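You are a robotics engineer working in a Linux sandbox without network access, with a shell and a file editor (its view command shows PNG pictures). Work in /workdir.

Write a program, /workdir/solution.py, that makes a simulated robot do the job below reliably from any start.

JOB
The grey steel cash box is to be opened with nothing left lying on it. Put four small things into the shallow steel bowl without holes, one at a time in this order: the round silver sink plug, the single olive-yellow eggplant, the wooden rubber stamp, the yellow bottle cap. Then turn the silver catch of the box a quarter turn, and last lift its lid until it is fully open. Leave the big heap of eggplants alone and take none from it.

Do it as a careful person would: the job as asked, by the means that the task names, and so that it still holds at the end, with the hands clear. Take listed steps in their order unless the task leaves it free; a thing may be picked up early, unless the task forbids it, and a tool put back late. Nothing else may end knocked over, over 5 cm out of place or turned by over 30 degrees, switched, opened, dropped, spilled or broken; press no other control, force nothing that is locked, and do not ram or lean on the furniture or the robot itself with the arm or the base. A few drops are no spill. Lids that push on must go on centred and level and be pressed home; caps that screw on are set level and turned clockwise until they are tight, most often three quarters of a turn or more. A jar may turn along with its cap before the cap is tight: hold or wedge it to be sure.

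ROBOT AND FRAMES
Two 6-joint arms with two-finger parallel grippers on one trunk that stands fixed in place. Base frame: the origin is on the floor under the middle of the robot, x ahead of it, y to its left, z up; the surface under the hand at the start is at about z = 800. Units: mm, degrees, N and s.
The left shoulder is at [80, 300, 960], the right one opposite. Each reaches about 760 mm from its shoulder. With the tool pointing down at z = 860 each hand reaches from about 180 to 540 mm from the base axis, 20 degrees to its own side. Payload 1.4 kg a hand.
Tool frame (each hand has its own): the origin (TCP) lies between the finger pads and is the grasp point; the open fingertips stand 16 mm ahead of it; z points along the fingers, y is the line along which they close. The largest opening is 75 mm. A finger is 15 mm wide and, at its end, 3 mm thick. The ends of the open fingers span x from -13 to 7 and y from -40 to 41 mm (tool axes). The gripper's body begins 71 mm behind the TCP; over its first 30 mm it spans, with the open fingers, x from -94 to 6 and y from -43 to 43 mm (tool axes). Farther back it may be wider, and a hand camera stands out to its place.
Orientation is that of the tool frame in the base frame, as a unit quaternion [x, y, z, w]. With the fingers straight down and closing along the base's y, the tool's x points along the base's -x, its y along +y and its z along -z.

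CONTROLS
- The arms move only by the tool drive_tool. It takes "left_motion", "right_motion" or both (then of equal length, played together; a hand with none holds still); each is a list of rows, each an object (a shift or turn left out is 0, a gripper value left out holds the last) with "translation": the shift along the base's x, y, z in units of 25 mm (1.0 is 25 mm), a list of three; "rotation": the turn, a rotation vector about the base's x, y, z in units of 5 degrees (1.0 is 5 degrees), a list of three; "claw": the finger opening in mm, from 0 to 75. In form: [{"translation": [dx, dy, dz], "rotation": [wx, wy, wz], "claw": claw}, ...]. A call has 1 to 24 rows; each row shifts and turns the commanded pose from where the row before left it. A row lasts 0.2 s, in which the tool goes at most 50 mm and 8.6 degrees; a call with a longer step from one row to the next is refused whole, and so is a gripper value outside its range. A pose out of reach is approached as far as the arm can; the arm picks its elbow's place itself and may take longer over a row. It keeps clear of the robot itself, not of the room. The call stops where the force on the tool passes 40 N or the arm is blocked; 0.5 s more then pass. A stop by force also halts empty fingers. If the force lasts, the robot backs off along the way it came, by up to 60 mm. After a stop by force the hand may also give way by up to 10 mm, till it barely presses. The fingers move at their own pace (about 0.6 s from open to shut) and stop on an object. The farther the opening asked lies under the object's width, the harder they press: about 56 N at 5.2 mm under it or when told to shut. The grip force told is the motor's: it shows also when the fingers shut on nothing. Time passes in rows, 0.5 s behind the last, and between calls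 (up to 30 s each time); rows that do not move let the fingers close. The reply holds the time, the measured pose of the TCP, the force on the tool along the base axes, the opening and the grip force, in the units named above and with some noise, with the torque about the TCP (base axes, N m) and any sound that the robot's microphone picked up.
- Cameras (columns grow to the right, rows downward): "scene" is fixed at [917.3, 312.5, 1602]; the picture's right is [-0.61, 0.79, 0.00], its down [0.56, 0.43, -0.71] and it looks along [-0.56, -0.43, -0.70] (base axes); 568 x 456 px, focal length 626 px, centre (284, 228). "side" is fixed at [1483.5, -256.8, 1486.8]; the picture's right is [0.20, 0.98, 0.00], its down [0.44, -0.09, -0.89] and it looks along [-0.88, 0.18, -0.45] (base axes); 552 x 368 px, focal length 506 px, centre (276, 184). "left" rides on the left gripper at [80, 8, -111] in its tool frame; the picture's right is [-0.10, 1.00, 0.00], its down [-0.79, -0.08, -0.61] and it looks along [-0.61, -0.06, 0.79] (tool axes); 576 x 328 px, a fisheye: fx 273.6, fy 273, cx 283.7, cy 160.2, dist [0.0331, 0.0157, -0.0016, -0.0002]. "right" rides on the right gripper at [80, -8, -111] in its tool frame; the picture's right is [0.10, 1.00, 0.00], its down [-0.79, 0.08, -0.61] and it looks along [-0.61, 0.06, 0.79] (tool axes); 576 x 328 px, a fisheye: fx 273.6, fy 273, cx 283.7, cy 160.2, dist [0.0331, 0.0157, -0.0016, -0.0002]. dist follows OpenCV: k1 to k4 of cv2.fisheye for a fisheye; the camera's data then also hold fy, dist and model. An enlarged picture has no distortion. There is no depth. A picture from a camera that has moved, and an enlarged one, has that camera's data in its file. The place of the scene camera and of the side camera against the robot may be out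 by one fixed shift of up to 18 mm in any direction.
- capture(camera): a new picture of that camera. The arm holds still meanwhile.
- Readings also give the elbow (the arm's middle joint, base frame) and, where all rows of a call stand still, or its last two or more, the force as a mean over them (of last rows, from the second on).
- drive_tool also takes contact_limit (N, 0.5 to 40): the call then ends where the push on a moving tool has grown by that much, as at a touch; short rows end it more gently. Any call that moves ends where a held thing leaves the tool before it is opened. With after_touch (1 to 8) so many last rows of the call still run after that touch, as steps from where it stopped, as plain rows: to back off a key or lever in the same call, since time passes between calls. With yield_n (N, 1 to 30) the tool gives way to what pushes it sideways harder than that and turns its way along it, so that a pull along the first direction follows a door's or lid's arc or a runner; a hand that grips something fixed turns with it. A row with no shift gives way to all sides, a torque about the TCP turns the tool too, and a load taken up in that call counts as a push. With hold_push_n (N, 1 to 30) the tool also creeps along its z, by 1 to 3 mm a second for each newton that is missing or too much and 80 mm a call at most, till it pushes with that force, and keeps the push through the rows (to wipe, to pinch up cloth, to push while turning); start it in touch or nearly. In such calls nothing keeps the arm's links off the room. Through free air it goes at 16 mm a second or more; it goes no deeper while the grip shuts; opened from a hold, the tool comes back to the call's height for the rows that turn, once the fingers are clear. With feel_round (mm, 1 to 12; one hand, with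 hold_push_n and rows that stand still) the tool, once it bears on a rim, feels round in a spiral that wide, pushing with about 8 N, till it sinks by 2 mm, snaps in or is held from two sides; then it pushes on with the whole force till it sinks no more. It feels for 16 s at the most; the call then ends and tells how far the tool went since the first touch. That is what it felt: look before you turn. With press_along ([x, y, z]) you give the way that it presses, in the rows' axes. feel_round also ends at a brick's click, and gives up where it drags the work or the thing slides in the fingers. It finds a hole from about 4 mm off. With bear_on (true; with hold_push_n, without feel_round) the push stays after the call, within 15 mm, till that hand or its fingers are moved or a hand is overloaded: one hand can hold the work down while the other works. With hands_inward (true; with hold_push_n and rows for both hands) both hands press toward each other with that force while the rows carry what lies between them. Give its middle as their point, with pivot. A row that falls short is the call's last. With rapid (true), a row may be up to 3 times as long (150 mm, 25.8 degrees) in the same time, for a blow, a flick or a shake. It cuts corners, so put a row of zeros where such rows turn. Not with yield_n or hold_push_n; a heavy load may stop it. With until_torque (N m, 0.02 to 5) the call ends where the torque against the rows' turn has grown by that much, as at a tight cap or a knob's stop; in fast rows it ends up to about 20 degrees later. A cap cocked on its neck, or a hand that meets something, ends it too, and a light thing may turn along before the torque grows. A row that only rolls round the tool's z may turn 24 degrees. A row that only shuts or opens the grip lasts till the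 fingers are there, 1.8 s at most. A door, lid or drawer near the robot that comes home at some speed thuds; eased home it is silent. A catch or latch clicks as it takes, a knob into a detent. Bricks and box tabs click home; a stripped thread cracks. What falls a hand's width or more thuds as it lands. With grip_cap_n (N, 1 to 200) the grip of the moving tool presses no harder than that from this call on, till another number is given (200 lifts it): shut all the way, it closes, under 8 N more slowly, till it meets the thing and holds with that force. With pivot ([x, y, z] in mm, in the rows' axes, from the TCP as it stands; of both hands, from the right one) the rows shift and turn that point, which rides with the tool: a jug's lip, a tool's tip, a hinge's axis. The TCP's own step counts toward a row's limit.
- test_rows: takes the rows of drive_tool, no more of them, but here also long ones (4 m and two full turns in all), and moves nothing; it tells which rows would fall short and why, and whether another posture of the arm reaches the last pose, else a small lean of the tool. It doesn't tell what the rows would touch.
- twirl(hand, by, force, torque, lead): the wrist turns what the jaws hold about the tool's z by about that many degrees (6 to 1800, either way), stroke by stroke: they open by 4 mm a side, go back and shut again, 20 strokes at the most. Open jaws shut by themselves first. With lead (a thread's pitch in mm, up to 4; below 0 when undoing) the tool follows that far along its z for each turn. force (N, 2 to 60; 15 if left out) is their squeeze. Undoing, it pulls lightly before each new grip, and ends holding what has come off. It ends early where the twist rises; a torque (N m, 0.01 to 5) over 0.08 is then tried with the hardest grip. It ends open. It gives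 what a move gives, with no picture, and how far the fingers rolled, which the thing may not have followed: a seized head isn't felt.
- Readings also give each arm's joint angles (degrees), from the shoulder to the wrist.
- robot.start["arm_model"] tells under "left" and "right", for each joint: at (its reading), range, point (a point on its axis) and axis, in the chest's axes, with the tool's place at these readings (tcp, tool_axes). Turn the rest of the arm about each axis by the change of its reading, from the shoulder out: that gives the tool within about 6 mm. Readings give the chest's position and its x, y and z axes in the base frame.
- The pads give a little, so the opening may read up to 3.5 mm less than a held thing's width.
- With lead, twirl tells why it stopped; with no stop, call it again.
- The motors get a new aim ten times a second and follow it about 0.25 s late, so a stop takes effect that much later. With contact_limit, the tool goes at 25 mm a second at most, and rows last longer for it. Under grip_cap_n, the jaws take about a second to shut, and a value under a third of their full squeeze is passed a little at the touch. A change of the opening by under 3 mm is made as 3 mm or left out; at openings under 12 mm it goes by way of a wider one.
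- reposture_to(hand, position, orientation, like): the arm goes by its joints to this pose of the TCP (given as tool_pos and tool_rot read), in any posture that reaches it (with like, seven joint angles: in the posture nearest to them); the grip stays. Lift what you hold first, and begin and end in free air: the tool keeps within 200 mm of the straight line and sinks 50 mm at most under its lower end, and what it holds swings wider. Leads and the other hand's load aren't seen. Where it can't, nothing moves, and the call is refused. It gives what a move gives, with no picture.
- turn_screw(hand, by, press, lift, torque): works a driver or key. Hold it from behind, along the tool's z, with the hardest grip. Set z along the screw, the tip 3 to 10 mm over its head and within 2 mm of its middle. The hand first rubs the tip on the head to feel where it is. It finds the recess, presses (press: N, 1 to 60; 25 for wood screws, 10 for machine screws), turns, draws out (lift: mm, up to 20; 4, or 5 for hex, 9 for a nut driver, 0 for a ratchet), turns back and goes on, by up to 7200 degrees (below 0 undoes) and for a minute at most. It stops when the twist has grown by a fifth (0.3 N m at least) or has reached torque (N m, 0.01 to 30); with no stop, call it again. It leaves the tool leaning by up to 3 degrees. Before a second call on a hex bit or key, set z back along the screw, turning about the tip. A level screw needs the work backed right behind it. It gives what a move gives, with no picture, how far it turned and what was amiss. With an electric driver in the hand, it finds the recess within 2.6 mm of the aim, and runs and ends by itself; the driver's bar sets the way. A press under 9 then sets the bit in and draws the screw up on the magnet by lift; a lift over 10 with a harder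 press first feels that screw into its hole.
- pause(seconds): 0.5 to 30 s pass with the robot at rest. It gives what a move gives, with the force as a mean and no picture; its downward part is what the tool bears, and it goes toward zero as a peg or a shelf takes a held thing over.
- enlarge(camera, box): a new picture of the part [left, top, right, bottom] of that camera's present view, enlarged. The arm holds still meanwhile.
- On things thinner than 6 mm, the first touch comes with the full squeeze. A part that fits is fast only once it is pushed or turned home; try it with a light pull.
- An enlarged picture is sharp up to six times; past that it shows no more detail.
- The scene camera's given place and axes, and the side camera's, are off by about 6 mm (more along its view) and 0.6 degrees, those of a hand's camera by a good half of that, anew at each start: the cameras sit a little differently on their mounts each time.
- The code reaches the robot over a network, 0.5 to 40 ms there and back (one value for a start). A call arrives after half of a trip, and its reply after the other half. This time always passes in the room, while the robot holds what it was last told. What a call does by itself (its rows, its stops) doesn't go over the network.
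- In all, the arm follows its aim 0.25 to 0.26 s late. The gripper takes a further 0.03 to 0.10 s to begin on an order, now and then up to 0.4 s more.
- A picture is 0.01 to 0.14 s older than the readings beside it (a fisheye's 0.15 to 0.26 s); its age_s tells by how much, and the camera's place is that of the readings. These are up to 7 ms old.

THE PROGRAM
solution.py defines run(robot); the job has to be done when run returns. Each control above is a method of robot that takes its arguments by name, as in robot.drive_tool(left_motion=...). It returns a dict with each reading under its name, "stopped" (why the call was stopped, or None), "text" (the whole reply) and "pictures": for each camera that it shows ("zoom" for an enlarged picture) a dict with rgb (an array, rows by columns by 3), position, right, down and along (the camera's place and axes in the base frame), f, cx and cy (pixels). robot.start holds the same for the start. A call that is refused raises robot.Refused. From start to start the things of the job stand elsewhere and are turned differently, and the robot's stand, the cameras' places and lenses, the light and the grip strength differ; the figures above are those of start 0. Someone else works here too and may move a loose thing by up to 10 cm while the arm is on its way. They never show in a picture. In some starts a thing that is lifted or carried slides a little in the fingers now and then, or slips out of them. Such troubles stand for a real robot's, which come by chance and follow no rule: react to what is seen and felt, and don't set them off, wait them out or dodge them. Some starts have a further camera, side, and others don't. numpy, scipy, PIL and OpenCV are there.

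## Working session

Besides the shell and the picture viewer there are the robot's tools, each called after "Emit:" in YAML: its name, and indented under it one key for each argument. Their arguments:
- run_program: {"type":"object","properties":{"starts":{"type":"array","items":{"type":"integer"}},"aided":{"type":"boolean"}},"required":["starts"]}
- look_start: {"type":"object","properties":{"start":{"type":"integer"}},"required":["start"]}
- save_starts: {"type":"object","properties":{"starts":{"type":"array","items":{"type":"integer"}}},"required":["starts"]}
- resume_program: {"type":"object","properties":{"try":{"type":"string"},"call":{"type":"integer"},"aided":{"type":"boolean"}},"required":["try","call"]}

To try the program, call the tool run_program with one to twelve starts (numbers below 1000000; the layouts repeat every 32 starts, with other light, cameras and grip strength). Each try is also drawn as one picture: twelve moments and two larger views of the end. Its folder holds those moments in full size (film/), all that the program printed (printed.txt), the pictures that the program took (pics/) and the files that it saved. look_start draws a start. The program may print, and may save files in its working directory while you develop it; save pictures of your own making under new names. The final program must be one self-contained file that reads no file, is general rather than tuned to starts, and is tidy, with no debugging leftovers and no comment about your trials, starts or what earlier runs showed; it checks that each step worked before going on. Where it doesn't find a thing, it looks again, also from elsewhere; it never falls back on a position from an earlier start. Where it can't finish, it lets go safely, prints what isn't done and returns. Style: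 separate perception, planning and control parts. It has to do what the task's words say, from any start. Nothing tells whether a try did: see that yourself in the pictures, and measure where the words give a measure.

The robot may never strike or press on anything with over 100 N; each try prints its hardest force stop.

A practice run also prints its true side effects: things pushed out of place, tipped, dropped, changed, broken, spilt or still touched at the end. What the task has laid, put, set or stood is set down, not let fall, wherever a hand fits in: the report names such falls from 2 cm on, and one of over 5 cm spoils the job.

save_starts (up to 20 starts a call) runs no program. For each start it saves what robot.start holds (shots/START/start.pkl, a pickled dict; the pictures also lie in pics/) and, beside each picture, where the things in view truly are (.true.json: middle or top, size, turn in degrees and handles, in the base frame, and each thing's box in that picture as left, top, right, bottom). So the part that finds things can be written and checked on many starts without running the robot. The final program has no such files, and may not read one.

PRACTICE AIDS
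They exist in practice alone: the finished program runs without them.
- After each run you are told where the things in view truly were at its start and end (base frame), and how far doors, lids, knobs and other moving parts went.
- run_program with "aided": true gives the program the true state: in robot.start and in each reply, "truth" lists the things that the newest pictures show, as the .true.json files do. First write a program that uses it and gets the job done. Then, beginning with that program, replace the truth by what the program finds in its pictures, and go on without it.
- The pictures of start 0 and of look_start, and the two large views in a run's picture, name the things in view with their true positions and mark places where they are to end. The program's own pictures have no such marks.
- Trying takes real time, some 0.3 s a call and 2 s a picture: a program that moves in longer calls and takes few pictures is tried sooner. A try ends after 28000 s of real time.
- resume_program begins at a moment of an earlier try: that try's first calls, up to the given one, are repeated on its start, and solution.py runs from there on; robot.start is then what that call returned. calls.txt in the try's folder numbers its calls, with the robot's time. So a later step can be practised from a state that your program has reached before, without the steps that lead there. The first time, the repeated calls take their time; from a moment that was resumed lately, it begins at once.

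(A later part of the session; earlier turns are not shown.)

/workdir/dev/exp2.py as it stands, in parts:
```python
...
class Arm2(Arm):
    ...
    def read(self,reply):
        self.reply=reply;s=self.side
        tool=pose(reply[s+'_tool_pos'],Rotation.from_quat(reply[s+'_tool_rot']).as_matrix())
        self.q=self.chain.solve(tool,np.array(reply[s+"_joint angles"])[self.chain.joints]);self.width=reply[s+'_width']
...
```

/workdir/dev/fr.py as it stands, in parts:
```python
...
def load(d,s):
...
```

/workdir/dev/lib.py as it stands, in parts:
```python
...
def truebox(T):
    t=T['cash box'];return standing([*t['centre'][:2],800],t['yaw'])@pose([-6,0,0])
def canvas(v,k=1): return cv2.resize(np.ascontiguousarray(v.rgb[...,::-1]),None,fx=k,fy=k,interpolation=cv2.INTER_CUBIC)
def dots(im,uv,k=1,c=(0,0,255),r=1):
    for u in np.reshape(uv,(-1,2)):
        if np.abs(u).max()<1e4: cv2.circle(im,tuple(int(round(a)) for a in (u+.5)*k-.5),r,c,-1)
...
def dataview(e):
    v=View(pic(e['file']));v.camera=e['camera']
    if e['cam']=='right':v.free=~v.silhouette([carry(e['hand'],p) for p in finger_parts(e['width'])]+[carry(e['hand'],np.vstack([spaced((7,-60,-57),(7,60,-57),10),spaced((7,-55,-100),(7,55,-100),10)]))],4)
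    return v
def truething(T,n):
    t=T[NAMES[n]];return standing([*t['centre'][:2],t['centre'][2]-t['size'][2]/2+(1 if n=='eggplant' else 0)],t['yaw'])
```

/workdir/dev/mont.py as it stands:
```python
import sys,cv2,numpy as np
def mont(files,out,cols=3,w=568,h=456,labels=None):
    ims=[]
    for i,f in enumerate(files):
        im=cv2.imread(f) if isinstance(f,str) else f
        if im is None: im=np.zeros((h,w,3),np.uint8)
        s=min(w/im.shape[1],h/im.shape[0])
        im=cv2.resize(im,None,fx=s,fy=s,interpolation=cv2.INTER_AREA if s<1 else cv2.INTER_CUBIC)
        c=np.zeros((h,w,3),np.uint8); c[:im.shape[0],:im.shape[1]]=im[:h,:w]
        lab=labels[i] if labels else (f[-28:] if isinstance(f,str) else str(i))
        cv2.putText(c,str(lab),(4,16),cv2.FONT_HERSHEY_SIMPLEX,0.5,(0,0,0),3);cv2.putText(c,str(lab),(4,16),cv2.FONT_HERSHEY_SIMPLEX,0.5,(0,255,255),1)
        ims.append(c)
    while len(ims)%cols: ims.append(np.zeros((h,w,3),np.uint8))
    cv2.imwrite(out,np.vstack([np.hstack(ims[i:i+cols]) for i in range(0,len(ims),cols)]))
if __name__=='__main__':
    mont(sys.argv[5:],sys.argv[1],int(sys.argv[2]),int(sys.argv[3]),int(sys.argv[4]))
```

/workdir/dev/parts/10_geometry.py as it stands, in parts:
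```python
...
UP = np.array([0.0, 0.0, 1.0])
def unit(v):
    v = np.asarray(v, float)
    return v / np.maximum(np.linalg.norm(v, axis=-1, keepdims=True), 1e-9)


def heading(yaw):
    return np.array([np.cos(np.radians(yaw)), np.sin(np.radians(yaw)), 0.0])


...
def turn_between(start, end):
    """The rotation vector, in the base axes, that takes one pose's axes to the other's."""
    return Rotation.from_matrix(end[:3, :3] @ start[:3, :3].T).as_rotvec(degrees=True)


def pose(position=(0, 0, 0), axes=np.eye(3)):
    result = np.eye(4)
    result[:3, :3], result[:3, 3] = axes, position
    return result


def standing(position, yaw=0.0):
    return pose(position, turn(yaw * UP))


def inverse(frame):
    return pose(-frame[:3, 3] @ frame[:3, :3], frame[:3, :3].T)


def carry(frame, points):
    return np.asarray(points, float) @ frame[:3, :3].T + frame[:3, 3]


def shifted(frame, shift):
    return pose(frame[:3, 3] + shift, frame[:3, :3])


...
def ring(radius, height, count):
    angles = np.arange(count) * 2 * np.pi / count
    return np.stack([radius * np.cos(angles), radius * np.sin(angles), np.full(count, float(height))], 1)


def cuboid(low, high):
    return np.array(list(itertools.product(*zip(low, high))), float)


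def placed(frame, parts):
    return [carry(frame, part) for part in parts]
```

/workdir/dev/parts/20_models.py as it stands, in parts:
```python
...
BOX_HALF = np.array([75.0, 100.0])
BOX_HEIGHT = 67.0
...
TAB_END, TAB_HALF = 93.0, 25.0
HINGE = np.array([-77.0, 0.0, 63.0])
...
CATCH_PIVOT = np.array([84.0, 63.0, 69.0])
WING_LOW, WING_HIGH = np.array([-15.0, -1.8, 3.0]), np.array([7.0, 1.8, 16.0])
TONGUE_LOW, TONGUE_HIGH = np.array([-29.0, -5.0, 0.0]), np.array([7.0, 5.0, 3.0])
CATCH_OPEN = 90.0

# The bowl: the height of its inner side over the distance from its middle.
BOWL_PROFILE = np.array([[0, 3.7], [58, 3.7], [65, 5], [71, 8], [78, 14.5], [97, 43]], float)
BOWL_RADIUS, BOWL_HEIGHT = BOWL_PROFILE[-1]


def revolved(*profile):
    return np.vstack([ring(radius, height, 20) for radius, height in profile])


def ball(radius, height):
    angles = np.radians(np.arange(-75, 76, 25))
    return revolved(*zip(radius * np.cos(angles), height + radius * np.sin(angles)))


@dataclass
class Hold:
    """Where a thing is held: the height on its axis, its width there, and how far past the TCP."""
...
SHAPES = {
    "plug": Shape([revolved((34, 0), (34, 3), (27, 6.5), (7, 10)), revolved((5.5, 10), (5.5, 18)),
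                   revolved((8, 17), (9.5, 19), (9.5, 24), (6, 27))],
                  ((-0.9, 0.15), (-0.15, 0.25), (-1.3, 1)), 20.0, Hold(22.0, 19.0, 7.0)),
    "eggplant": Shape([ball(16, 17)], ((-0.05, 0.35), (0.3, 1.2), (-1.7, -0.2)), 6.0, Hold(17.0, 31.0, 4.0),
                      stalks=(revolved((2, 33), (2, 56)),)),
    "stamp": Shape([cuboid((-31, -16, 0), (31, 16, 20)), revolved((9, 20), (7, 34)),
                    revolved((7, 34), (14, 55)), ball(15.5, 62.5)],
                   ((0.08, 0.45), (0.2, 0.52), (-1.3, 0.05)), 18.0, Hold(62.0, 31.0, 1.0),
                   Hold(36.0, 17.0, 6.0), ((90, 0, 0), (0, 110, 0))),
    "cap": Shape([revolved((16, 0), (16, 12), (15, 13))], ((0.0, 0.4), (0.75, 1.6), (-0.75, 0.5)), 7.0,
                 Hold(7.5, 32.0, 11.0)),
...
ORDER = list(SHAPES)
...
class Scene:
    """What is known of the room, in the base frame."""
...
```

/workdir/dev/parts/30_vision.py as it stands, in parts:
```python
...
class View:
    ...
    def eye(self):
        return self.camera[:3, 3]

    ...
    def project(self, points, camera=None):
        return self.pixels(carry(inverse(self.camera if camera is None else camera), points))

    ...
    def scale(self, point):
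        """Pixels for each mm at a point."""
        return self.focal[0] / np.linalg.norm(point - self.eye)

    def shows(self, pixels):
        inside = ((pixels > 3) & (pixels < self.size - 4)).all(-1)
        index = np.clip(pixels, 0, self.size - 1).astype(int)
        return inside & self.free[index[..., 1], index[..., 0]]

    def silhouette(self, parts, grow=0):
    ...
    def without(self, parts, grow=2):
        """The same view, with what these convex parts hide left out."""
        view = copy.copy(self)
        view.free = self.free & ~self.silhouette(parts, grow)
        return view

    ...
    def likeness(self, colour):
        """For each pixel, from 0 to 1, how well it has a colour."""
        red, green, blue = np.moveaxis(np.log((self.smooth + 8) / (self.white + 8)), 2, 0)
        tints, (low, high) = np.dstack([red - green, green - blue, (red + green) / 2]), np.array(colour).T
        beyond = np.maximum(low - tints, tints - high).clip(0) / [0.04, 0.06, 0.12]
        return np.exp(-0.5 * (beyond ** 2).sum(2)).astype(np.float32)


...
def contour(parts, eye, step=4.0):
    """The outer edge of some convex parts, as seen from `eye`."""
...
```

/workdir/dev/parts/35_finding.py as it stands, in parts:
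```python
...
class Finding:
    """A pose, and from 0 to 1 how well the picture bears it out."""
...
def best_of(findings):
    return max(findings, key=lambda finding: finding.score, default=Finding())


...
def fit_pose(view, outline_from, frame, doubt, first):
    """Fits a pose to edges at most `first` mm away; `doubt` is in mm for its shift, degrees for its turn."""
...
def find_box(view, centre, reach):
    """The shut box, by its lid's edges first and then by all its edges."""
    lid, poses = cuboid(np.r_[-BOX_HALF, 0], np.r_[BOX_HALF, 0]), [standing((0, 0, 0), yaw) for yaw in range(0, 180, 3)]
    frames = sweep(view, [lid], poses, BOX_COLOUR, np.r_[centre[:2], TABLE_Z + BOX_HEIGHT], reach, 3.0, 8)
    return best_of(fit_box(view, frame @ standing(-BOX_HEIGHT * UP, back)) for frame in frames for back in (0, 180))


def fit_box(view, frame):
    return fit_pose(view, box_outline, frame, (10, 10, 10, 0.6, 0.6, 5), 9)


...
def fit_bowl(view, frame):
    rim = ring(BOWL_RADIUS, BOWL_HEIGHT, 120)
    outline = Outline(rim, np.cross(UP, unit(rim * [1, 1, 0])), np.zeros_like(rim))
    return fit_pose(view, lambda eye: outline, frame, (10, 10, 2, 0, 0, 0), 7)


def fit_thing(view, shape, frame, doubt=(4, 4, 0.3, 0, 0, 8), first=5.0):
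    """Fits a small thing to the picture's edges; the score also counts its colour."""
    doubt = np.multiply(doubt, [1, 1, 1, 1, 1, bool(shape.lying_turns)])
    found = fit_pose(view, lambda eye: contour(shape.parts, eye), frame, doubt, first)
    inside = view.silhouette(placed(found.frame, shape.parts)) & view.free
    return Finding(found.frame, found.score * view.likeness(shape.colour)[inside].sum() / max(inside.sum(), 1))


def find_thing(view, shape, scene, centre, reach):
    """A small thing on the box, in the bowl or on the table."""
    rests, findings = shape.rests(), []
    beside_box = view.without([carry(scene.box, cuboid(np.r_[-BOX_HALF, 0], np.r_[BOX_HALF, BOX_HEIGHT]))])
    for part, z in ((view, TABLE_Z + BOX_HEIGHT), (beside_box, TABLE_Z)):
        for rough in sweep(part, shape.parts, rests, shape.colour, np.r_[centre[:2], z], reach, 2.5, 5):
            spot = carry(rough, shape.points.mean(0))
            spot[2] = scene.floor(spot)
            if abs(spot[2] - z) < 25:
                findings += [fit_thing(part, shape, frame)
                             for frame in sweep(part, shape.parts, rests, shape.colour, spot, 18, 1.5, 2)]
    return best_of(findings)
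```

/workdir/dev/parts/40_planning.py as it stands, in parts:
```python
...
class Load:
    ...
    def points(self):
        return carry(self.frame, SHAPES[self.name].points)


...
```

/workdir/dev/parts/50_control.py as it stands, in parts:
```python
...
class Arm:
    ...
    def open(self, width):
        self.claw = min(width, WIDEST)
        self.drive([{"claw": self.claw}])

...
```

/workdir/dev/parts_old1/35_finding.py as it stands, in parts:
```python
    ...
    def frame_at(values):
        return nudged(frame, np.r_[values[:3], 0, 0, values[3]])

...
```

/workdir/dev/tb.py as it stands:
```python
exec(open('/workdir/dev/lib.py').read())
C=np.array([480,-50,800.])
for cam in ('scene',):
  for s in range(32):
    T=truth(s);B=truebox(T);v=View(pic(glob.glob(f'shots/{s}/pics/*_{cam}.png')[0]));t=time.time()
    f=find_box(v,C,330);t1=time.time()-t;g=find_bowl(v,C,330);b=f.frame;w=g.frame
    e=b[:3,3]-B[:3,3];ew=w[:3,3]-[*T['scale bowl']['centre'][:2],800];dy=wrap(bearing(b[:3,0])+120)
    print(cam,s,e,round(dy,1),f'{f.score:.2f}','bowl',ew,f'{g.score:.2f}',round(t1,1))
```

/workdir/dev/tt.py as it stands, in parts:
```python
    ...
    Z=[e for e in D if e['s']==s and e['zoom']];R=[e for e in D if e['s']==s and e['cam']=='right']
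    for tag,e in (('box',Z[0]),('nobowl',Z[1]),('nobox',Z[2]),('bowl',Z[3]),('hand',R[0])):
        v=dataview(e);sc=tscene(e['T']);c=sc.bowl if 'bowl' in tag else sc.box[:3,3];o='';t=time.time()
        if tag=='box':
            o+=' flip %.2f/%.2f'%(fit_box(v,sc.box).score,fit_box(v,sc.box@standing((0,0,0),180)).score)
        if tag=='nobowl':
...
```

View /workdir/v/a.png

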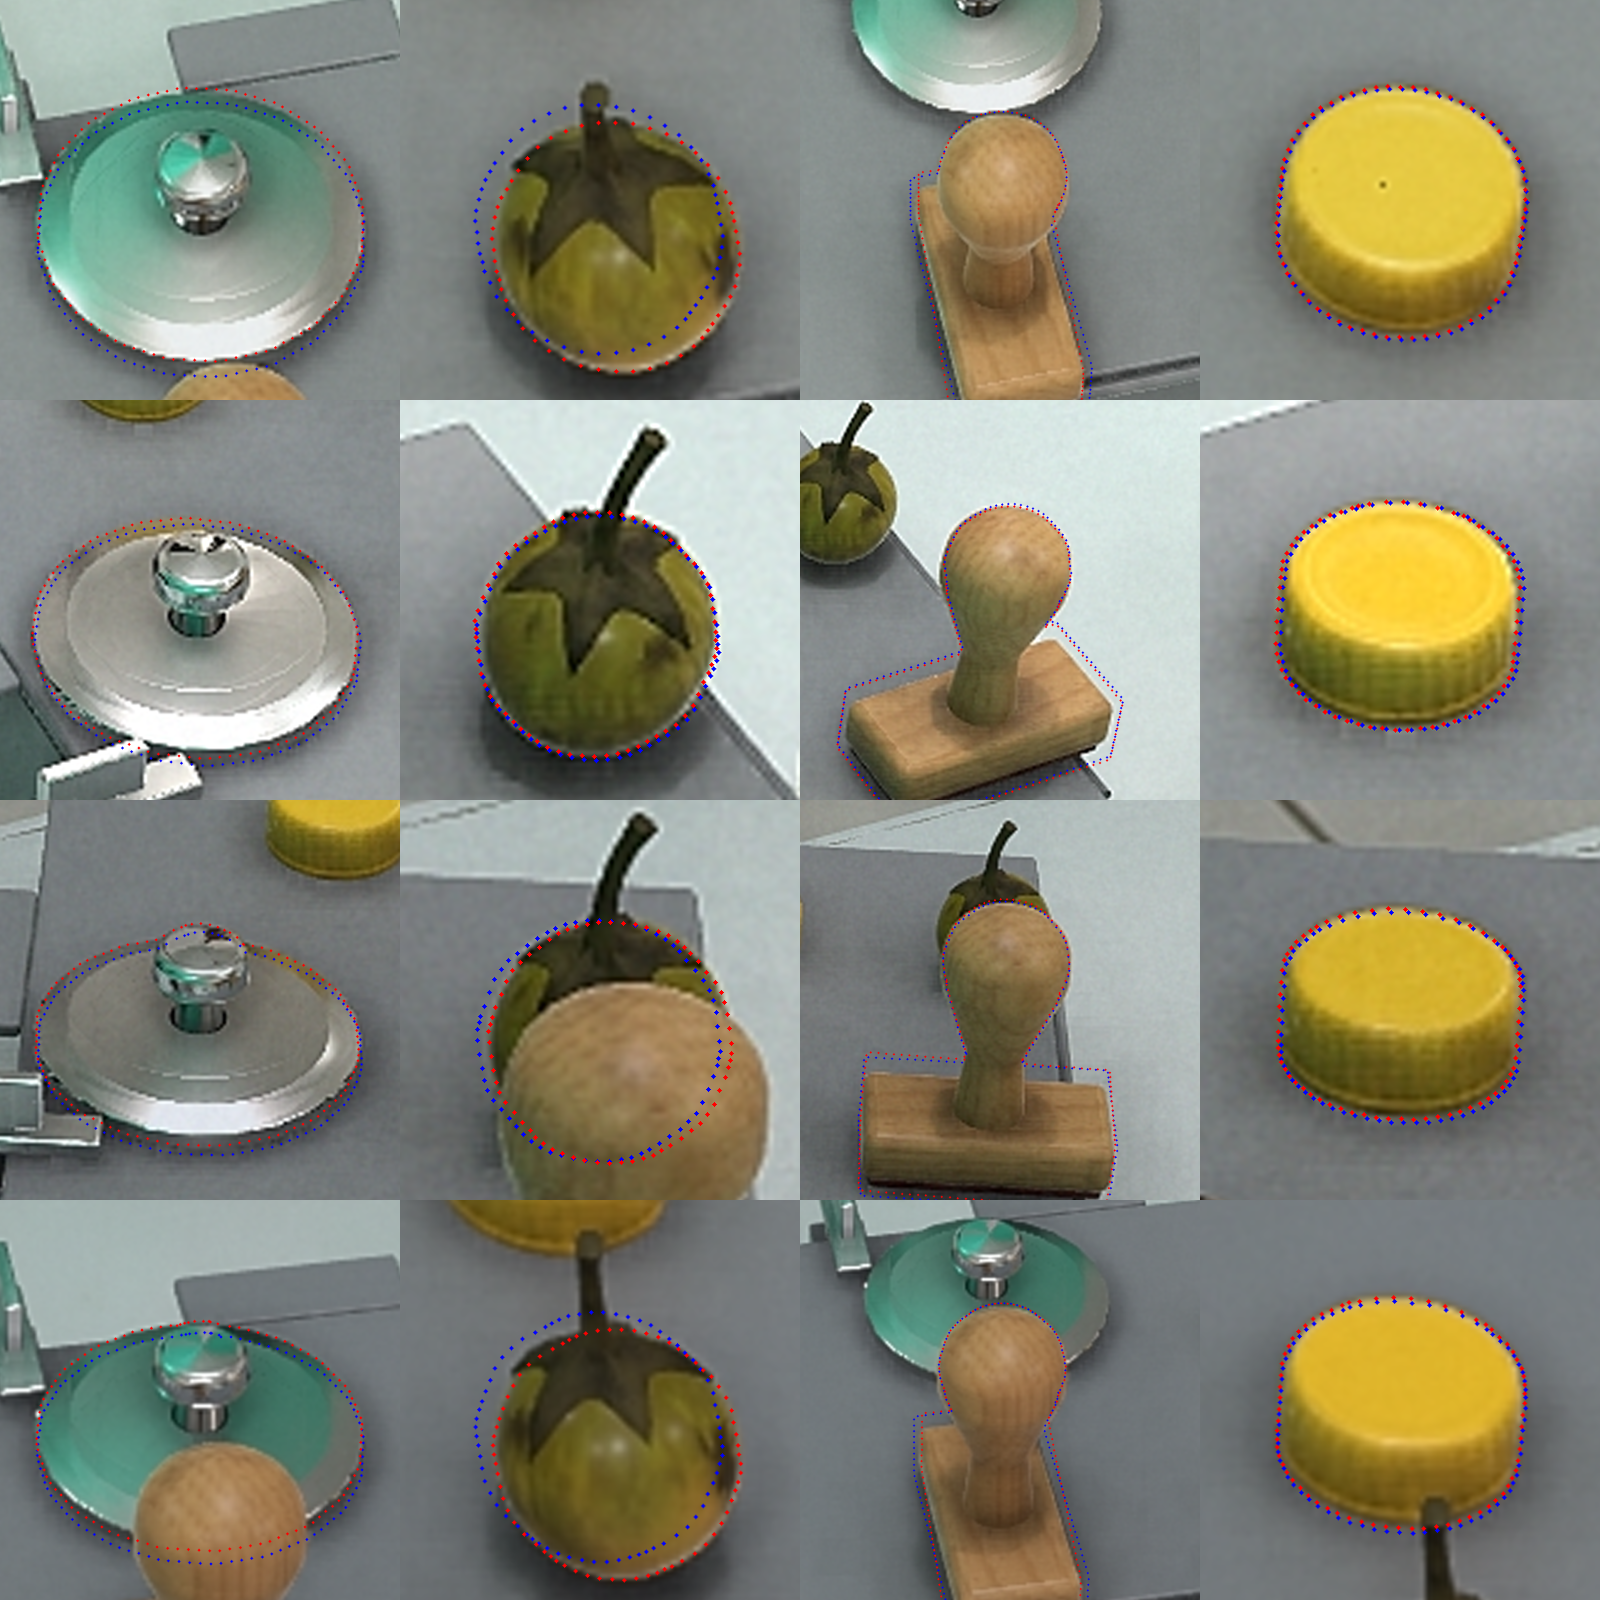

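```bash
cd /workdir; cat > dev/shp.py <<'E'
exec(open('/workdir/dev/lib.py').read())
D=pickle.load(open('v/data.pkl','rb'))
E=[e for e in D if (e['zoom'] and e['t']<10) or (e['cam']=='right' and e['n'] in(0,2))]
V=[dataview(e) for e in E]
def block(hx,hy,z0,z1,c): return np.vstack([cuboid((-hx,-hy+c,z0+c),(hx,hy-c,z1-c)),cuboid((-hx+c,-hy,z0+c),(hx-c,hy,z1-c)),cuboid((-hx+c,-hy+c,z0),(hx-c,hy-c,z1))])
M={'plug':(lambda r,z0,z1:[revolved((r,z0),(r,z1),(27,8),(7,10))],[34,3,4.]),
'cap':(lambda r,z0,h,c:[revolved((r,z0),(r,h-c),(r-c,h))],[15.5,0,13,1.]),
'eggplant':(lambda r,z:[ball(r,z)],[16,16.]),
'stamp':(lambda hx,hy,z0,z1,c,r,z,n:[block(hx,hy,z0,z1,c),revolved((9,19),(n,34)),revolved((n,34),(r-1.5,55)),ball(r,z)],[30.5,14.5,3,19,2,15.5,62.5,7])}
for n,(mk,x) in M.items():
    x=np.array(x,float);U=[(v,truething(e['T'],n)) for e,v in zip(E,V) if v.shows(v.project(truething(e['T'],n)[:3,3]))]
    if n=='eggplant':U=[(v,t@pose([0,0,0])) for v,t in U]
    def ev(x):
        P=mk(*x);F=[fit_pose(v,lambda eye:contour(P,eye),t,(3,3,.1,0,0,2*(n=='stamp')),3) for v,t in U]
        d=np.array([(inverse(t)@f.frame)[:2,3] for f,(v,t) in zip(F,U)]);m=d.mean(0)*(n=='eggplant');return np.mean([f.score for f in F])-.03*np.minimum(((d-m)**2).sum(1),12).mean(),np.mean([f.score for f in F]),d.mean(0),d.std(0)
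    b=ev(x);print(n,len(U),b)
    for st in (1,.5,.5):
        for i in range(len(x)):
            for sg in(1,-1):
                while True:
                    y=x.copy();y[i]+=sg*st;r=ev(y)
                    if r[0]>b[0]+.001:x,b=y,r
                    else:break
    print(x,b)
E=[e for e in D if e['zoom'] and e['t']<10][1::2]+[e for e in D if e['cam']=='right' and e['n']==5];U=[(dataview(e),pose([*e['T']['scale bowl']['centre'][:2],800])) for e in E]
print({(tuple(e['T']['scale bowl']['size']),e['T']['scale bowl']['yaw']) for e in E})
for r in (96,97,98,99):
    for h in(42,43,45):
        BOWL_RADIUS,BOWL_HEIGHT=r,h;F=[fit_bowl(v,t) for v,t in U];d=np.array([f.frame[:3,3]-t[:3,3] for f,(v,t) in zip(F,U)])
        print(r,h,'scene %.2f'%np.mean([f.score for f in F[:14]]),d[:14].mean(0),d[:14].std(0),'hand %.2f'%np.mean([f.score for f in F[14:]]),d[14:].mean(0),d[14:].std(0))
E
time python dev/shp.py
```

```text
plug 41 (np.float64(0.6698395241929438), np.float64(0.8041851570939265), array([0.3, 0.7]), array([1.1, 1.6]))
[34.   5.5  6. ] (np.float64(0.764470849594606), np.float64(0.8051885511751221), array([ 1., -0.]), array([0.5, 0.4]))
cap 42 (np.float64(0.8731327553757378), np.float64(0.8969899836047371), array([0.1, 0.3]), array([0.6, 0.6]))
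[15.5  0.  13.5  1. ] (np.float64(0.8842812819373463), np.float64(0.9019646884667077), array([0.2, 0.2]), array([0.5, 0.5]))
eggplant 40 (np.float64(0.7631587805218543), np.float64(0.7961964300047437), array([-2.5, -1.4]), array([1. , 0.4]))
[15.5 16.5] (np.float64(0.7932678384305901), np.float64(0.803883194539303), array([-1.8, -1.5]), array([0.5, 0.3]))
stamp 42 (np.float64(0.5571993088451483), np.float64(0.7205007872239905), array([1.7, 0.2]), array([1.6, 0.5]))
[33.5 14.5  2.5 18.   2.5 16.  61.5  6.5] (np.float64(0.6584416080049321), np.float64(0.6985220382560134), array([0.3, 0.5]), array([0.7, 0.7]))
{((196.0, 191.0, 43.0), -109.0), ((196.0, 191.0, 43.0), 100.0), ((196.0, 191.0, 43.0), 0.0), ((196.0, 191.0, 43.0), -145.0), ((196.0, 191.0, 43.0), -105.0), ((196.0, 191.0, 43.0), -171.0), ((196.0, 191.0, 43.0), -162.0), ((196.0, 191.0, 43.0), 31.0), ((196.0, 191.0, 43.0), -175.0), ((196.0, 191.0, 43.0), -85.0), ((196.0, 191.0, 43.0), 8.0), ((196.0, 191.0, 43.0), -18.0), ((196.0, 191.0, 43.0), -89.0), ((196.0, 191.0, 43.0), -173.0)}
96 42 scene 0.75 [ 2.4  3.6 10.7] [3.5 6.2 2.8] hand 0.75 [-1.3 -3.3 -0.5] [1.5 2.1 0.8]
96 43 scene 0.76 [ 2.4  4.2 10.6] [3.6 6.4 2.6] hand 0.75 [-1.1 -3.3 -1.4] [1.9 2.1 1. ]
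96 45 scene 0.78 [2.4 4.6 9.4] [3.9 6.8 2.9] hand 0.75 [-1.3 -3.4 -3.2] [1.6 1.8 1.4]
97 42 scene 0.84 [0.8 0.8 6.4] [2.  3.5 3. ] hand 0.75 [-0.  -3.4 -1.7] [1.6 1.8 0.8]
97 43 scene 0.85 [0.8 0.9 5.5] [2.  3.6 3. ] hand 0.75 [ 0.1 -3.2 -2.5] [2.  2.2 1. ]
97 45 scene 0.85 [0.8 1.  3.8] [2.1 3.7 3.1] hand 0.75 [ 0.1 -3.3 -4.2] [1.9 1.8 1.7]
98 42 scene 0.85 [-0.6 -3.   0.2] [0.9 1.3 2.3] hand 0.75 [ 1.  -3.4 -2.7] [1.4 1.8 1.2]
98 43 scene 0.85 [-0.5 -2.9 -0.5] [0.9 1.3 2.4] hand 0.75 [ 0.9 -3.4 -3.5] [1.2 1.5 1.5]
98 45 scene 0.85 [-0.4 -2.6 -2.2] [0.8 1.2 2.4] hand 0.68 [ 0.6 -2.7 -4.7] [2.5 1.8 2.4]
99 42 scene 0.85 [-1.6 -6.8 -5.8] [2.7 4.  1.9] hand 0.72 [ 1.8 -3.2 -3.5] [1.5 1.8 1.6]
99 43 scene 0.84 [-1.7 -6.7 -6.8] [2.8 3.9 1.9] hand 0.66 [ 1.  -2.4 -3.7] [2.2 2.  2.1]
99 45 scene 0.84 [-1.7 -6.4 -8.5] [2.7 3.9 1.9] hand 0.54 [-0.5 -1.2 -4. ] [2.3 2.  2.6]
real	0m37.816s
user	0m37.572s
sys	0m0.313s
```

```bash
cd /workdir; python - <<'E'
p='dev/parts/20_models.py';s=open(p).read()
s=s.replace("revolved((34, 0), (34, 3), (27, 6.5), (7, 10))","revolved((20, 0), (34, 5), (34, 6), (27, 8.5), (7, 10))")
s=s.replace("[ball(16, 17)]","[ball(15.5, 16.5)]").replace("Hold(17.0, 31.0, 4.0)","Hold(16.5, 31.0, 4.0)")
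s=s.replace("cuboid((-31, -16, 0), (31, 16, 20)), revolved((9, 20), (7, 34))","block((31, 14.5), 2, 19, 2), revolved((9, 19), (7, 34))")
s=s.replace("ball(15.5, 62.5)]","ball(15.5, 62)]").replace("revolved((16, 0), (16, 12), (15, 13))","revolved((15.5, 0), (15.5, 12.5), (14.5, 13.5))")
s=s.replace('''@dataclass
class Hold:''','''def block(half, bottom, top, bevel):
    low, high = np.r_[np.negative(half), bottom], np.r_[half, top]
    return np.vstack([cuboid(low + inset, high - inset) for inset in bevel * (1 - np.eye(3))])


@dataclass
class Hold:''')
open(p,'w').write(s)
E
cat > dev/ov.py <<'E'
exec(open('/workdir/dev/lib.py').read())
D=pickle.load(open('v/data.pkl','rb'));ims=[];L=[]
for s in (2,5,7,3):
  for e in ([e for e in D if e['s']==s and e['zoom']][0],[e for e in D if e['s']==s and e['cam']=='right'][0]):
    v=dataview(e);k=5
    for n in ['stamp']:
        im=canvas(v,k);tr=truething(e['T'],n);sh=SHAPES[n];f=fit_thing(v,sh,tr)
        dots(im,v.project(contour(placed(f.frame,sh.parts),v.eye,2).points),k,(0,0,255),2);L.append('%.2f'%f.score)
        u=(v.project(carry(tr,sh.points.mean(0)*[0,0,.8]))*k).astype(int);h=int(56*v.scale(tr[:3,3])*k);ims.append(im[max(0,u[1]-h):u[1]+h,max(0,u[0]-h):u[0]+h])
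  for e in ([e for e in D if e['s']==s and e['zoom']][1],[e for e in D if e['s']==s and e['cam']=='right'][5]):
    v=dataview(e);k=2;im=canvas(v,k);dots(im,v.project(ring(97,843,120)+[*e['T']['scale bowl']['centre'][:2],0]),k,(0,0,255),2);ims.append(im);L.append('')
mont(ims,'v/a.png',4,420,380,L)
E
python dev/ov.py
```

```text
(no output)
```

View /workdir/v/a.png

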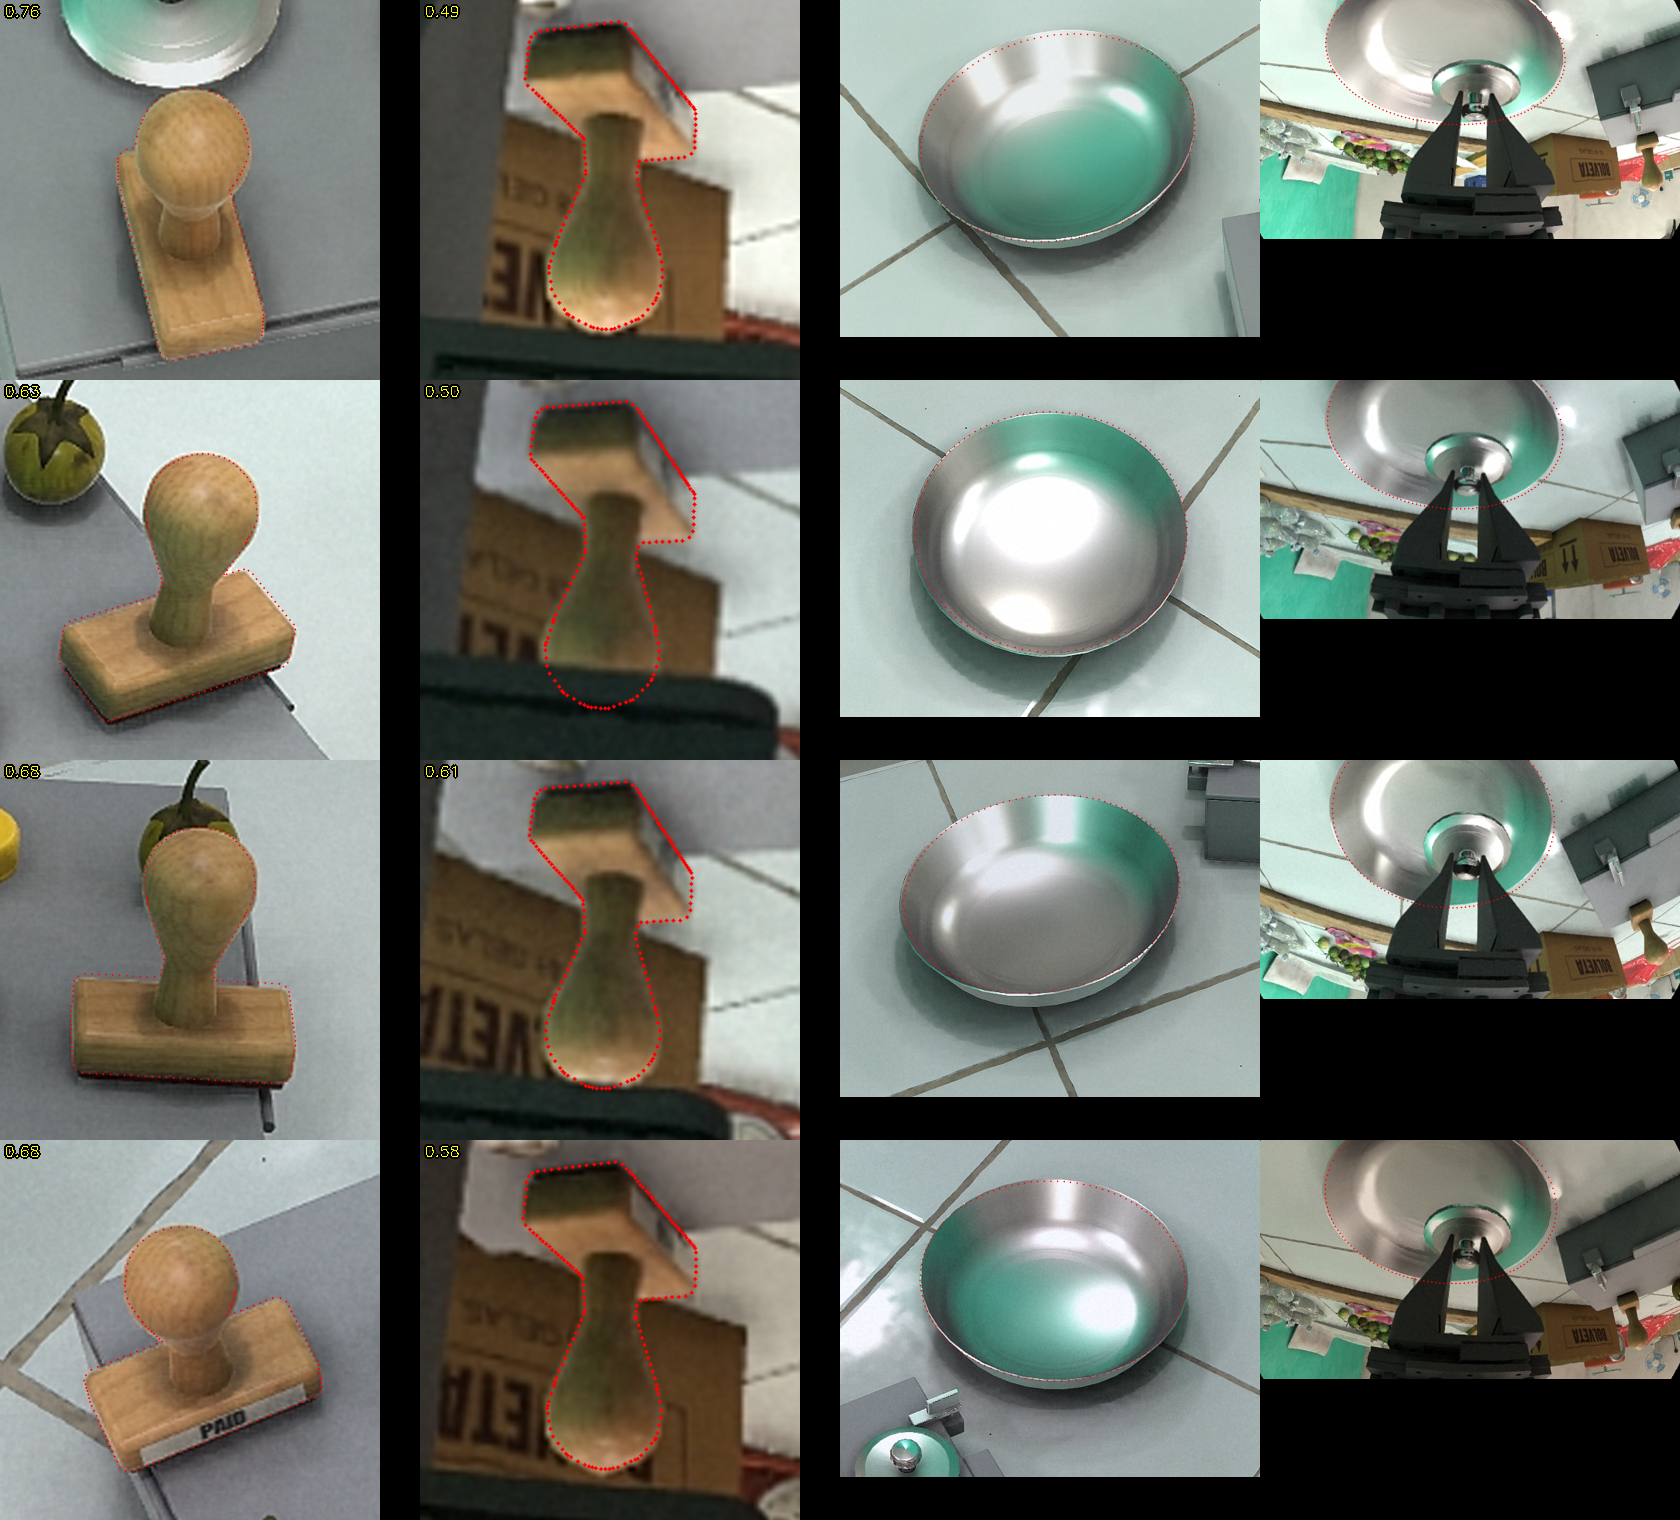

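```bash
cd /workdir; python - <<'E'
p='dev/parts/20_models.py';s=open(p).read()
s=s.replace("[97, 43]]","[97.5, 43]]")
s=s.replace('''CATCH_OPEN = 90.0
''','''CATCH_OPEN = 90.0

BOX_PARTS = [cuboid(np.r_[-BOX_HALF, 0], np.r_[BOX_HALF, HINGE[2]])]
LID_PARTS = [cuboid(np.r_[-BOX_HALF, HINGE[2]], np.r_[BOX_HALF, BOX_HEIGHT]),
             cuboid((BOX_HALF[0] - 2, -TAB_HALF, HINGE[2]), (TAB_END, TAB_HALF, BOX_HEIGHT))]
CATCH_PARTS = [cuboid(WING_LOW, WING_HIGH), cuboid(TONGUE_LOW, TONGUE_HIGH)]
''')
open(p,'w').write(s)
p='dev/parts/35_finding.py';s=open(p).read()
s=s.replace("(10, 10, 2, 0, 0, 0)","(10, 10, 0.3, 0, 0, 0)")
s=s.replace('''    return best_of(fit_box(view, frame @ standing(-BOX_HEIGHT * UP, back)) for frame in frames for back in (0, 180))
''','''    found = best_of(fit_box(view, shifted(frame, -BOX_HEIGHT * UP)) for frame in frames)
    turns = [fit_box(view, found.frame @ standing((0, 0, 0), back)) for back in (0, 180)]
    return max(turns, key=lambda box: box.score + front_shown(view, box.frame))


def front_shown(view, box):
    """How well the tab and the shut catch show where this pose of the box has them."""
    parts = [LID_PARTS[1], *placed(pose(CATCH_PIVOT), CATCH_PARTS)]
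    return fit_pose(view, lambda eye: contour(parts, eye, 2.0), box, (0.7, 0.7, 0.7, 0, 0, 0), 2).score
''')
s=s.replace("view.without([carry(scene.box, cuboid(np.r_[-BOX_HALF, 0], np.r_[BOX_HALF, BOX_HEIGHT]))])","view.without(placed(scene.box, BOX_PARTS + LID_PARTS))")
open(p,'w').write(s)
s=open('dev/tt.py').read()
s=s.replace("(fit_box(v,sc.box).score,fit_box(v,sc.box@standing((0,0,0),180)).score)","tuple(front_shown(v,fit_box(v,sc.box@standing((0,0,0),a)).frame) for a in(0,180))").replace(",('hand',R[0])","")
open('dev/tt.py','w').write(s)
E
python dev/tt.py > v/tt.txt & python dev/tb.py | awk '{print}' | grep -E '1[78][0-9]\.'; wait; sort -k2,2 -s v/tt.txt | sed 's/s - c - e - //'
```

```text
1 bowl  | s 0.55 2mm | c 0.55 7mm | e 0.54 10mm | p 0.45 9mm 3.5s
2 bowl  | s 0.69 3mm | c 0.68 6mm | e 0.79 2mm | p 0.51 3mm 3.0s
3 bowl  | s 0.44 3mm | c 0.54 2mm | e 0.52 17mm | p 0.55 4mm 2.7s
5 bowl  | s 0.75 2mm | c 0.60 3mm | e 0.68 2mm | p 0.80 3mm 2.4s
7 bowl  | s 0.57 2mm | c 0.30 93mm | e 0.74 11mm | p 0.74 3mm 2.9s
9 bowl  | s 0.62 3mm | c 0.61 3mm | e 0.69 5mm | p 0.51 3mm 3.2s
11 bowl  | s 0.74 1mm | c 0.69 0mm | e 0.54 14mm | p 0.51 5mm 2.5s
13 bowl  | s 0.64 4mm | c 0.70 6mm | e 0.58 14mm | p 0.51 2mm 2.9s
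15 bowl  | s 0.55 1mm | c 0.59 2mm | e 0.76 6mm | p 0.62 1mm 2.7s
17 bowl  | s 0.48 6mm | c 0.45 8mm | e 0.37 9mm | p 0.79 5mm 3.5s
19 bowl  | s 0.69 2mm | c 0.23 98mm | e 0.84 6mm | p 0.82 1mm 2.5s
21 bowl  | s 0.70 2mm | c 0.48 99mm | e 0.48 108mm | p 0.69 3mm 2.4s
28 bowl  | s 0.30 4mm | c 0.31 101mm | e 0.43 103mm | p 0.77 2mm 2.9s
31 bowl  | s 0.53 4mm | c 0.57 4mm | e 0.72 1mm | p 0.51 4mm 2.5s
1 box  flip 0.59/0.27 | s 0.69 1mm | c 0.78 0mm | e 0.68 4mm | p 0.81 0mm 3.2s
2 box  flip 0.60/0.26 | s 0.76 0mm | c 0.82 0mm | e 0.68 4mm | p 0.87 0mm 2.8s
3 box  flip 0.66/0.30 | s 0.68 1mm | c 0.71 0mm | e 0.67 4mm | p 0.50 6mm 2.8s
5 box  flip 0.44/0.30 | s 0.63 1mm | c 0.80 1mm | e 0.83 2mm | p 0.78 1mm 4.3s
7 box  flip 0.61/0.27 | s 0.67 1mm | c 0.82 0mm | e 0.63 2mm | p 0.51 9mm 5.6s
9 box  flip 0.62/0.27 | s 0.78 1mm | c 0.83 0mm | e 0.73 4mm | p 0.86 0mm 2.6s
11 box  flip 0.56/0.31 | s 0.74 2mm | c 0.83 1mm | e 0.73 2mm | p 0.90 1mm 2.4s
13 box  flip 0.63/0.25 | s 0.74 0mm | c 0.83 0mm | e 0.65 4mm | p 0.84 1mm 2.8s
15 box  flip 0.55/0.22 | s 0.73 2mm | c 0.82 1mm | e 0.75 2mm | p 0.53 5mm 2.5s
17 box  flip 0.63/0.27 | s 0.71 1mm | c 0.76 0mm | e 0.70 4mm | p 0.91 0mm 2.6s
19 box  flip 0.56/0.39 | s 0.80 1mm | c 0.81 1mm | e 0.69 2mm | p 0.85 1mm 2.7s
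21 box  flip 0.55/0.26 | s 0.57 0mm | c 0.75 1mm | e 0.74 2mm | p 0.76 1mm 4.3s
28 box  flip 0.66/0.23 | s 0.65 1mm | c 0.77 0mm | e 0.63 4mm | p 0.54 6mm 2.7s
31 box  flip 0.64/0.28 | s 0.73 1mm | c 0.79 0mm | e 0.73 4mm | p 0.51 5mm 2.8s
1 nobowl  bowl [-0.4 -2.4  0.2] 0.80 | s 0.01L | c 0.00 | e 0.00 | p 0.28 3.9s
2 nobowl  bowl [-0.3 -2.3  0.3] 0.68 | s 0.02L | c 0.00 | e 0.00 | p 0.25 3.2s
3 nobowl  bowl [-0.1 -2.1  0.2] 0.83 | s 0.01 | c 0.00 | e 0.00 | p 0.44 2.8s
5 nobowl  bowl [ 0.6 -3.2  0.2] 0.75 | s 0.01L | c 0.00 | e 0.00 | p 0.29 2.5s
7 nobowl  bowl [ 0.1 -1.8  0.1] 0.82 | s 0.00L | c 0.00 | e 0.00 | p 0.37 2.8s
9 nobowl  bowl [-0.4 -2.   0.1] 0.83 | s 0.00L | c 0.00 | e 0.00 | p 0.28 3.1s
11 nobowl  bowl [-0.5 -0.3 -0.1] 0.81 | s 0.02 | c 0.00 | e 0.00 | p 0.23 2.6s
13 nobowl  bowl [-0.5 -2.2  0.2] 0.82 | s 0.01L | c 0.00 | e 0.00 | p 0.24 3.3s
15 nobowl  bowl [0.1 0.2 0.2] 0.85 | s 0.06L | c 0.00 | e 0.00 | p 0.26 2.8s
17 nobowl  bowl [ 1.  -3.9  0.1] 0.49 | s 0.01 | c 0.00 | e 0.00 | p 0.28 2.8s
19 nobowl  bowl [-0.2 -1.4  0. ] 0.86 | s 0.01 | c 0.00 | e 0.00 | p 0.34 2.3s
21 nobowl  bowl [ 0.7 -3.1  0. ] 0.74 | s 0.01L | c 0.00 | e 0.00 | p 0.37 2.4s
28 nobowl  bowl [ 0.4 -2.9  0. ] 0.84 | s 0.01 | c 0.00 | e 0.00 | p 0.25 3.0s
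31 nobowl  bowl [ 0.3 -3.2  0.2] 0.75 | s 0.01L | c 0.00 | e 0.00 | p 0.27 2.8s
1 nobox  | p 0.29 0.9s
2 nobox  | p 0.30 1.0s
3 nobox  s - | c 0.00 | e 0.00 | p 0.34 0.8s
5 nobox  s - c - | e 0.00 | p 0.34 1.0s
7 nobox  | s 0.00 | c 0.00 | e 0.00 | p 0.24 1.6s
9 nobox  | p 0.29 0.8s
11 nobox  | p 0.31 1.0s
13 nobox  | p 0.25 0.8s
15 nobox  | p 0.41 0.8s
17 nobox  s - c - | e 0.00 | p 0.35 0.8s
19 nobox  | p 0.26 0.9s
21 nobox  s - | c 0.00 | e 0.00 | p 0.30 0.9s
28 nobox  s - c - | e 0.00 | p 0.26 1.0s
31 nobox  s - | c 0.00 | e 0.00 | p 0.32 0.8s
```

```bash
cd /workdir; python - <<'E'
p='dev/parts/35_finding.py';s=open(p).read()
s=s.replace("(10, 10, 0.3, 0, 0, 0)","(10, 10, 1, 0, 0, 0)")
a=s.index("def fit_thing");b=s.index("def find_thing")
s=s[:a]+'''def fit_thing(view, shape, frame, height_doubt=0.3):
    """Fits a small thing near a pose to the picture's edges; the score also counts its colour."""
    doubt = (4, 4, height_doubt, 0, 0, 8 * bool(shape.lying_turns))
    found = best_of(fit_pose(view, lambda eye: contour(shape.parts, eye), shifted(frame, shift), doubt, 3.5)
                    for shift in [np.zeros(3), *ring(5, 0, 6)])
    inside = view.silhouette(placed(found.frame, shape.parts)) & view.free
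    return Finding(found.frame, found.score * view.likeness(shape.colour)[inside].sum() / max(inside.sum(), 1))


'''+s[b:]
s+='''

def find_angle(view, parts, frame_at, angles, first):
    """The angle of a hinged part: the one at which it best fits the picture, then refined."""
    def fitted(angle):
        axis = np.abs(unit(turn_between(frame_at(0.0), frame_at(10.0))))
        return fit_pose(view, lambda eye: contour(parts, eye, first), frame_at(angle), np.r_[0.7, 0.7, 0.7, 3 * axis], first)
'''
open(p,'w').write(s[:s.index("\n\ndef find_angle")])
E
cat > dev/th.py <<'E'
exec(open('/workdir/dev/lib.py').read())
D=pickle.load(open('v/data.pkl','rb'));rng=np.random.default_rng(0);np.set_printoptions(precision=2)
for n,k in zip(ORDER,(2,7,12,17)):
    P=[];A=[];E=[]
    for e in [e for e in D if e['cam']=='right' and e['n']==k]:
        v=dataview(e);tr=truething(e['T'],n)@pose([-1.8,-1.5,0] if n=='eggplant' else [0,0,0]);sh=SHAPES[n];f=fit_thing(v,sh,tr,3)
        c=carry(tr,sh.hold.height*UP);d=carry(f.frame,sh.hold.height*UP)-c;r=unit(c-v.eye);P.append(f.score);E.append((np.linalg.norm(d-r*(d@r)),d@r,d[2]))
        for _ in range(6):
            w=shifted(tr,heading(rng.uniform(0,360))*rng.uniform(20,60));f=fit_thing(v,sh,w,3)
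            A.append(f.score*(np.linalg.norm(f.frame[:3,3]-w[:3,3])<9))
    print(n,'present',np.array(P),'\n  absent top',np.sort(A)[-6:],'\n  perp',np.array(E)[:,0].round(1),'\n  along',np.array(E)[:,1].round(1),'\n  z',np.array(E)[:,2].round(1))
E
python dev/th.py
```

```text
plug present [0.75 0.79 0.93 0.94 0.93 0.22 0.94 0.92 0.87 0.94 0.91 0.91 0.92 0.89] 
  absent top [0.36 0.37 0.38 0.38 0.4  0.41] 
  perp [1.3 0.8 1.1 1.1 1.3 3.6 1.3 1.1 1.2 1.3 1.2 1.2 1.4 1.2] 
  along [ 0.3  0.6  1.1  1.5  0.9 -0.5  1.   1.3  0.8  1.5  1.1  1.2  1.2  0.8] 
  z [-0.7 -0.9 -1.2 -1.4 -1.1 -1.3 -1.3 -1.3 -1.2 -1.5 -1.2 -1.2 -1.4 -1.1]
eggplant present [0.49 0.38 0.43 0.42 0.39 0.51 0.54 0.42 0.38 0.49 0.42 0.39 0.51 0.54] 
  absent top [0.06 0.06 0.07 0.08 0.09 0.14] 
  perp [0.8 0.2 0.3 0.4 0.5 0.5 0.5 0.6 0.3 0.7 0.7 0.6 0.6 0.4] 
  along [-3.2 -4.2 -2.1 -4.9 -2.8 -5.4 -2.3 -4.2 -2.8 -5.8 -2.5 -5.2 -3.  -0.7] 
  z [1.9 1.9 1.2 2.8 1.8 3.  1.1 2.5 1.7 3.4 1.6 2.9 1.7 0.3]
stamp present [0.58 0.55 0.59 0.56 0.62 0.56 0.61 0.59 0.68 0.7  0.64 0.52 0.71 0.65] 
  absent top [0.23 0.24 0.25 0.25 0.26 0.34] 
  perp [0.7 2.  1.3 0.7 2.1 0.9 1.  0.7 1.5 1.  1.3 2.1 1.8 1.4] 
  along [ 0.1 -5.6 -4.3 -3.1 -2.1 -4.2 -3.6 -3.4 -3.2 -1.9 -3.8 -6.3 -5.1 -4. ] 
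  z [-0.1  0.3  1.4  1.  -0.   1.3  1.2  1.   1.1  0.4  1.5  1.2  2.3  1.4]
cap present [0.15 0.18 0.2  0.19 0.17 0.16 0.6  0.17 0.26 0.17 0.25 0.14 0.36 0.56] 
  absent top [0.02 0.02 0.02 0.02 0.03 0.04] 
  perp [0.7 0.7 0.6 0.6 0.9 0.7 0.9 0.9 1.1 0.9 1.  0.8 1.1 0.8] 
  along [ 0.8 -1.1 -1.2 -0.1  0.1 -0.1 -0.9 -0.6  0.3 -0.2 -0.3 -0.4 -0.4 -0.8] 
  z [-0.8  0.6  0.6 -0.1 -0.5 -0.1  0.2  0.  -0.8 -0.1 -0.2  0.2 -0.2  0.2]
```

```bash
cd /workdir; cat > dev/col.py <<'E'
exec(open('/workdir/dev/lib.py').read())
D=pickle.load(open('v/data.pkl','rb'));np.set_printoptions(precision=2)
def feats(v):
    x=np.log((v.smooth+8)/(v.white+8));return np.dstack([x[...,0]-x[...,1],x[...,1]-x[...,2],x[...,:2].mean(2)])
for n,k in (('cap',17),('eggplant',7),('stamp',12),('cap',-1),('eggplant',-1),('stamp',-1)):
    A=[]
    for s in sorted({e['s'] for e in D}):
        e=[e for e in D if e['s']==s and e['zoom']][3] if k<0 else [e for e in D if e['s']==s and e['cam']=='right'][k]
        if k<0 and s in(7,19,21,28):continue
        v=dataview(e);tr=truething(e['T'],n);sc=Scene(truebox(e['T']),np.array([*e['T']['scale bowl']['centre'][:2],800.]))
        f=find_thing(v,SHAPES[n],sc,tr[:3,3],15) if k<0 else fit_thing(v,SHAPES[n],tr,3)
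        m=cv2.erode((v.silhouette(placed(f.frame,SHAPES[n].parts))&v.free).astype(np.uint8),np.ones((5,5)))>0;a=feats(v)[m];A.append(a[np.random.randint(len(a),size=500)])
    print(n,k,*np.percentile(np.vstack(A),[5,25,50,75,95],axis=0).T)
E
python dev/col.py
```

```text
cap 17 [-0.05  0.1   0.14  0.17  0.18] [0.3  0.5  0.65 0.89 1.11] [-1.04 -0.6  -0.11 -0.06  0.04]
eggplant 7 [-0.25 -0.14 -0.07  0.02  0.08] [0.37 0.53 0.66 0.76 0.87] [-1.93 -1.63 -1.41 -1.26 -1.09]
stamp 12 [-0.01  0.07  0.17  0.21  0.26] [0.18 0.28 0.37 0.43 0.49] [-1.18 -1.02 -0.81 -0.63 -0.43]
cap -1 [0.2  0.24 0.25 0.27 0.32] [0.53 0.85 1.02 1.16 1.26] [-0.96 -0.6  -0.25 -0.19 -0.13]
eggplant -1 [0.09 0.18 0.24 0.33 0.43] [0.3  0.5  0.7  0.84 1.  ] [-1.28 -0.97 -0.68 -0.4  -0.15]
stamp -1 [0.12 0.25 0.31 0.36 0.41] [0.04 0.32 0.37 0.4  0.45] [-1.16 -0.79 -0.63 -0.44 -0.24]
```

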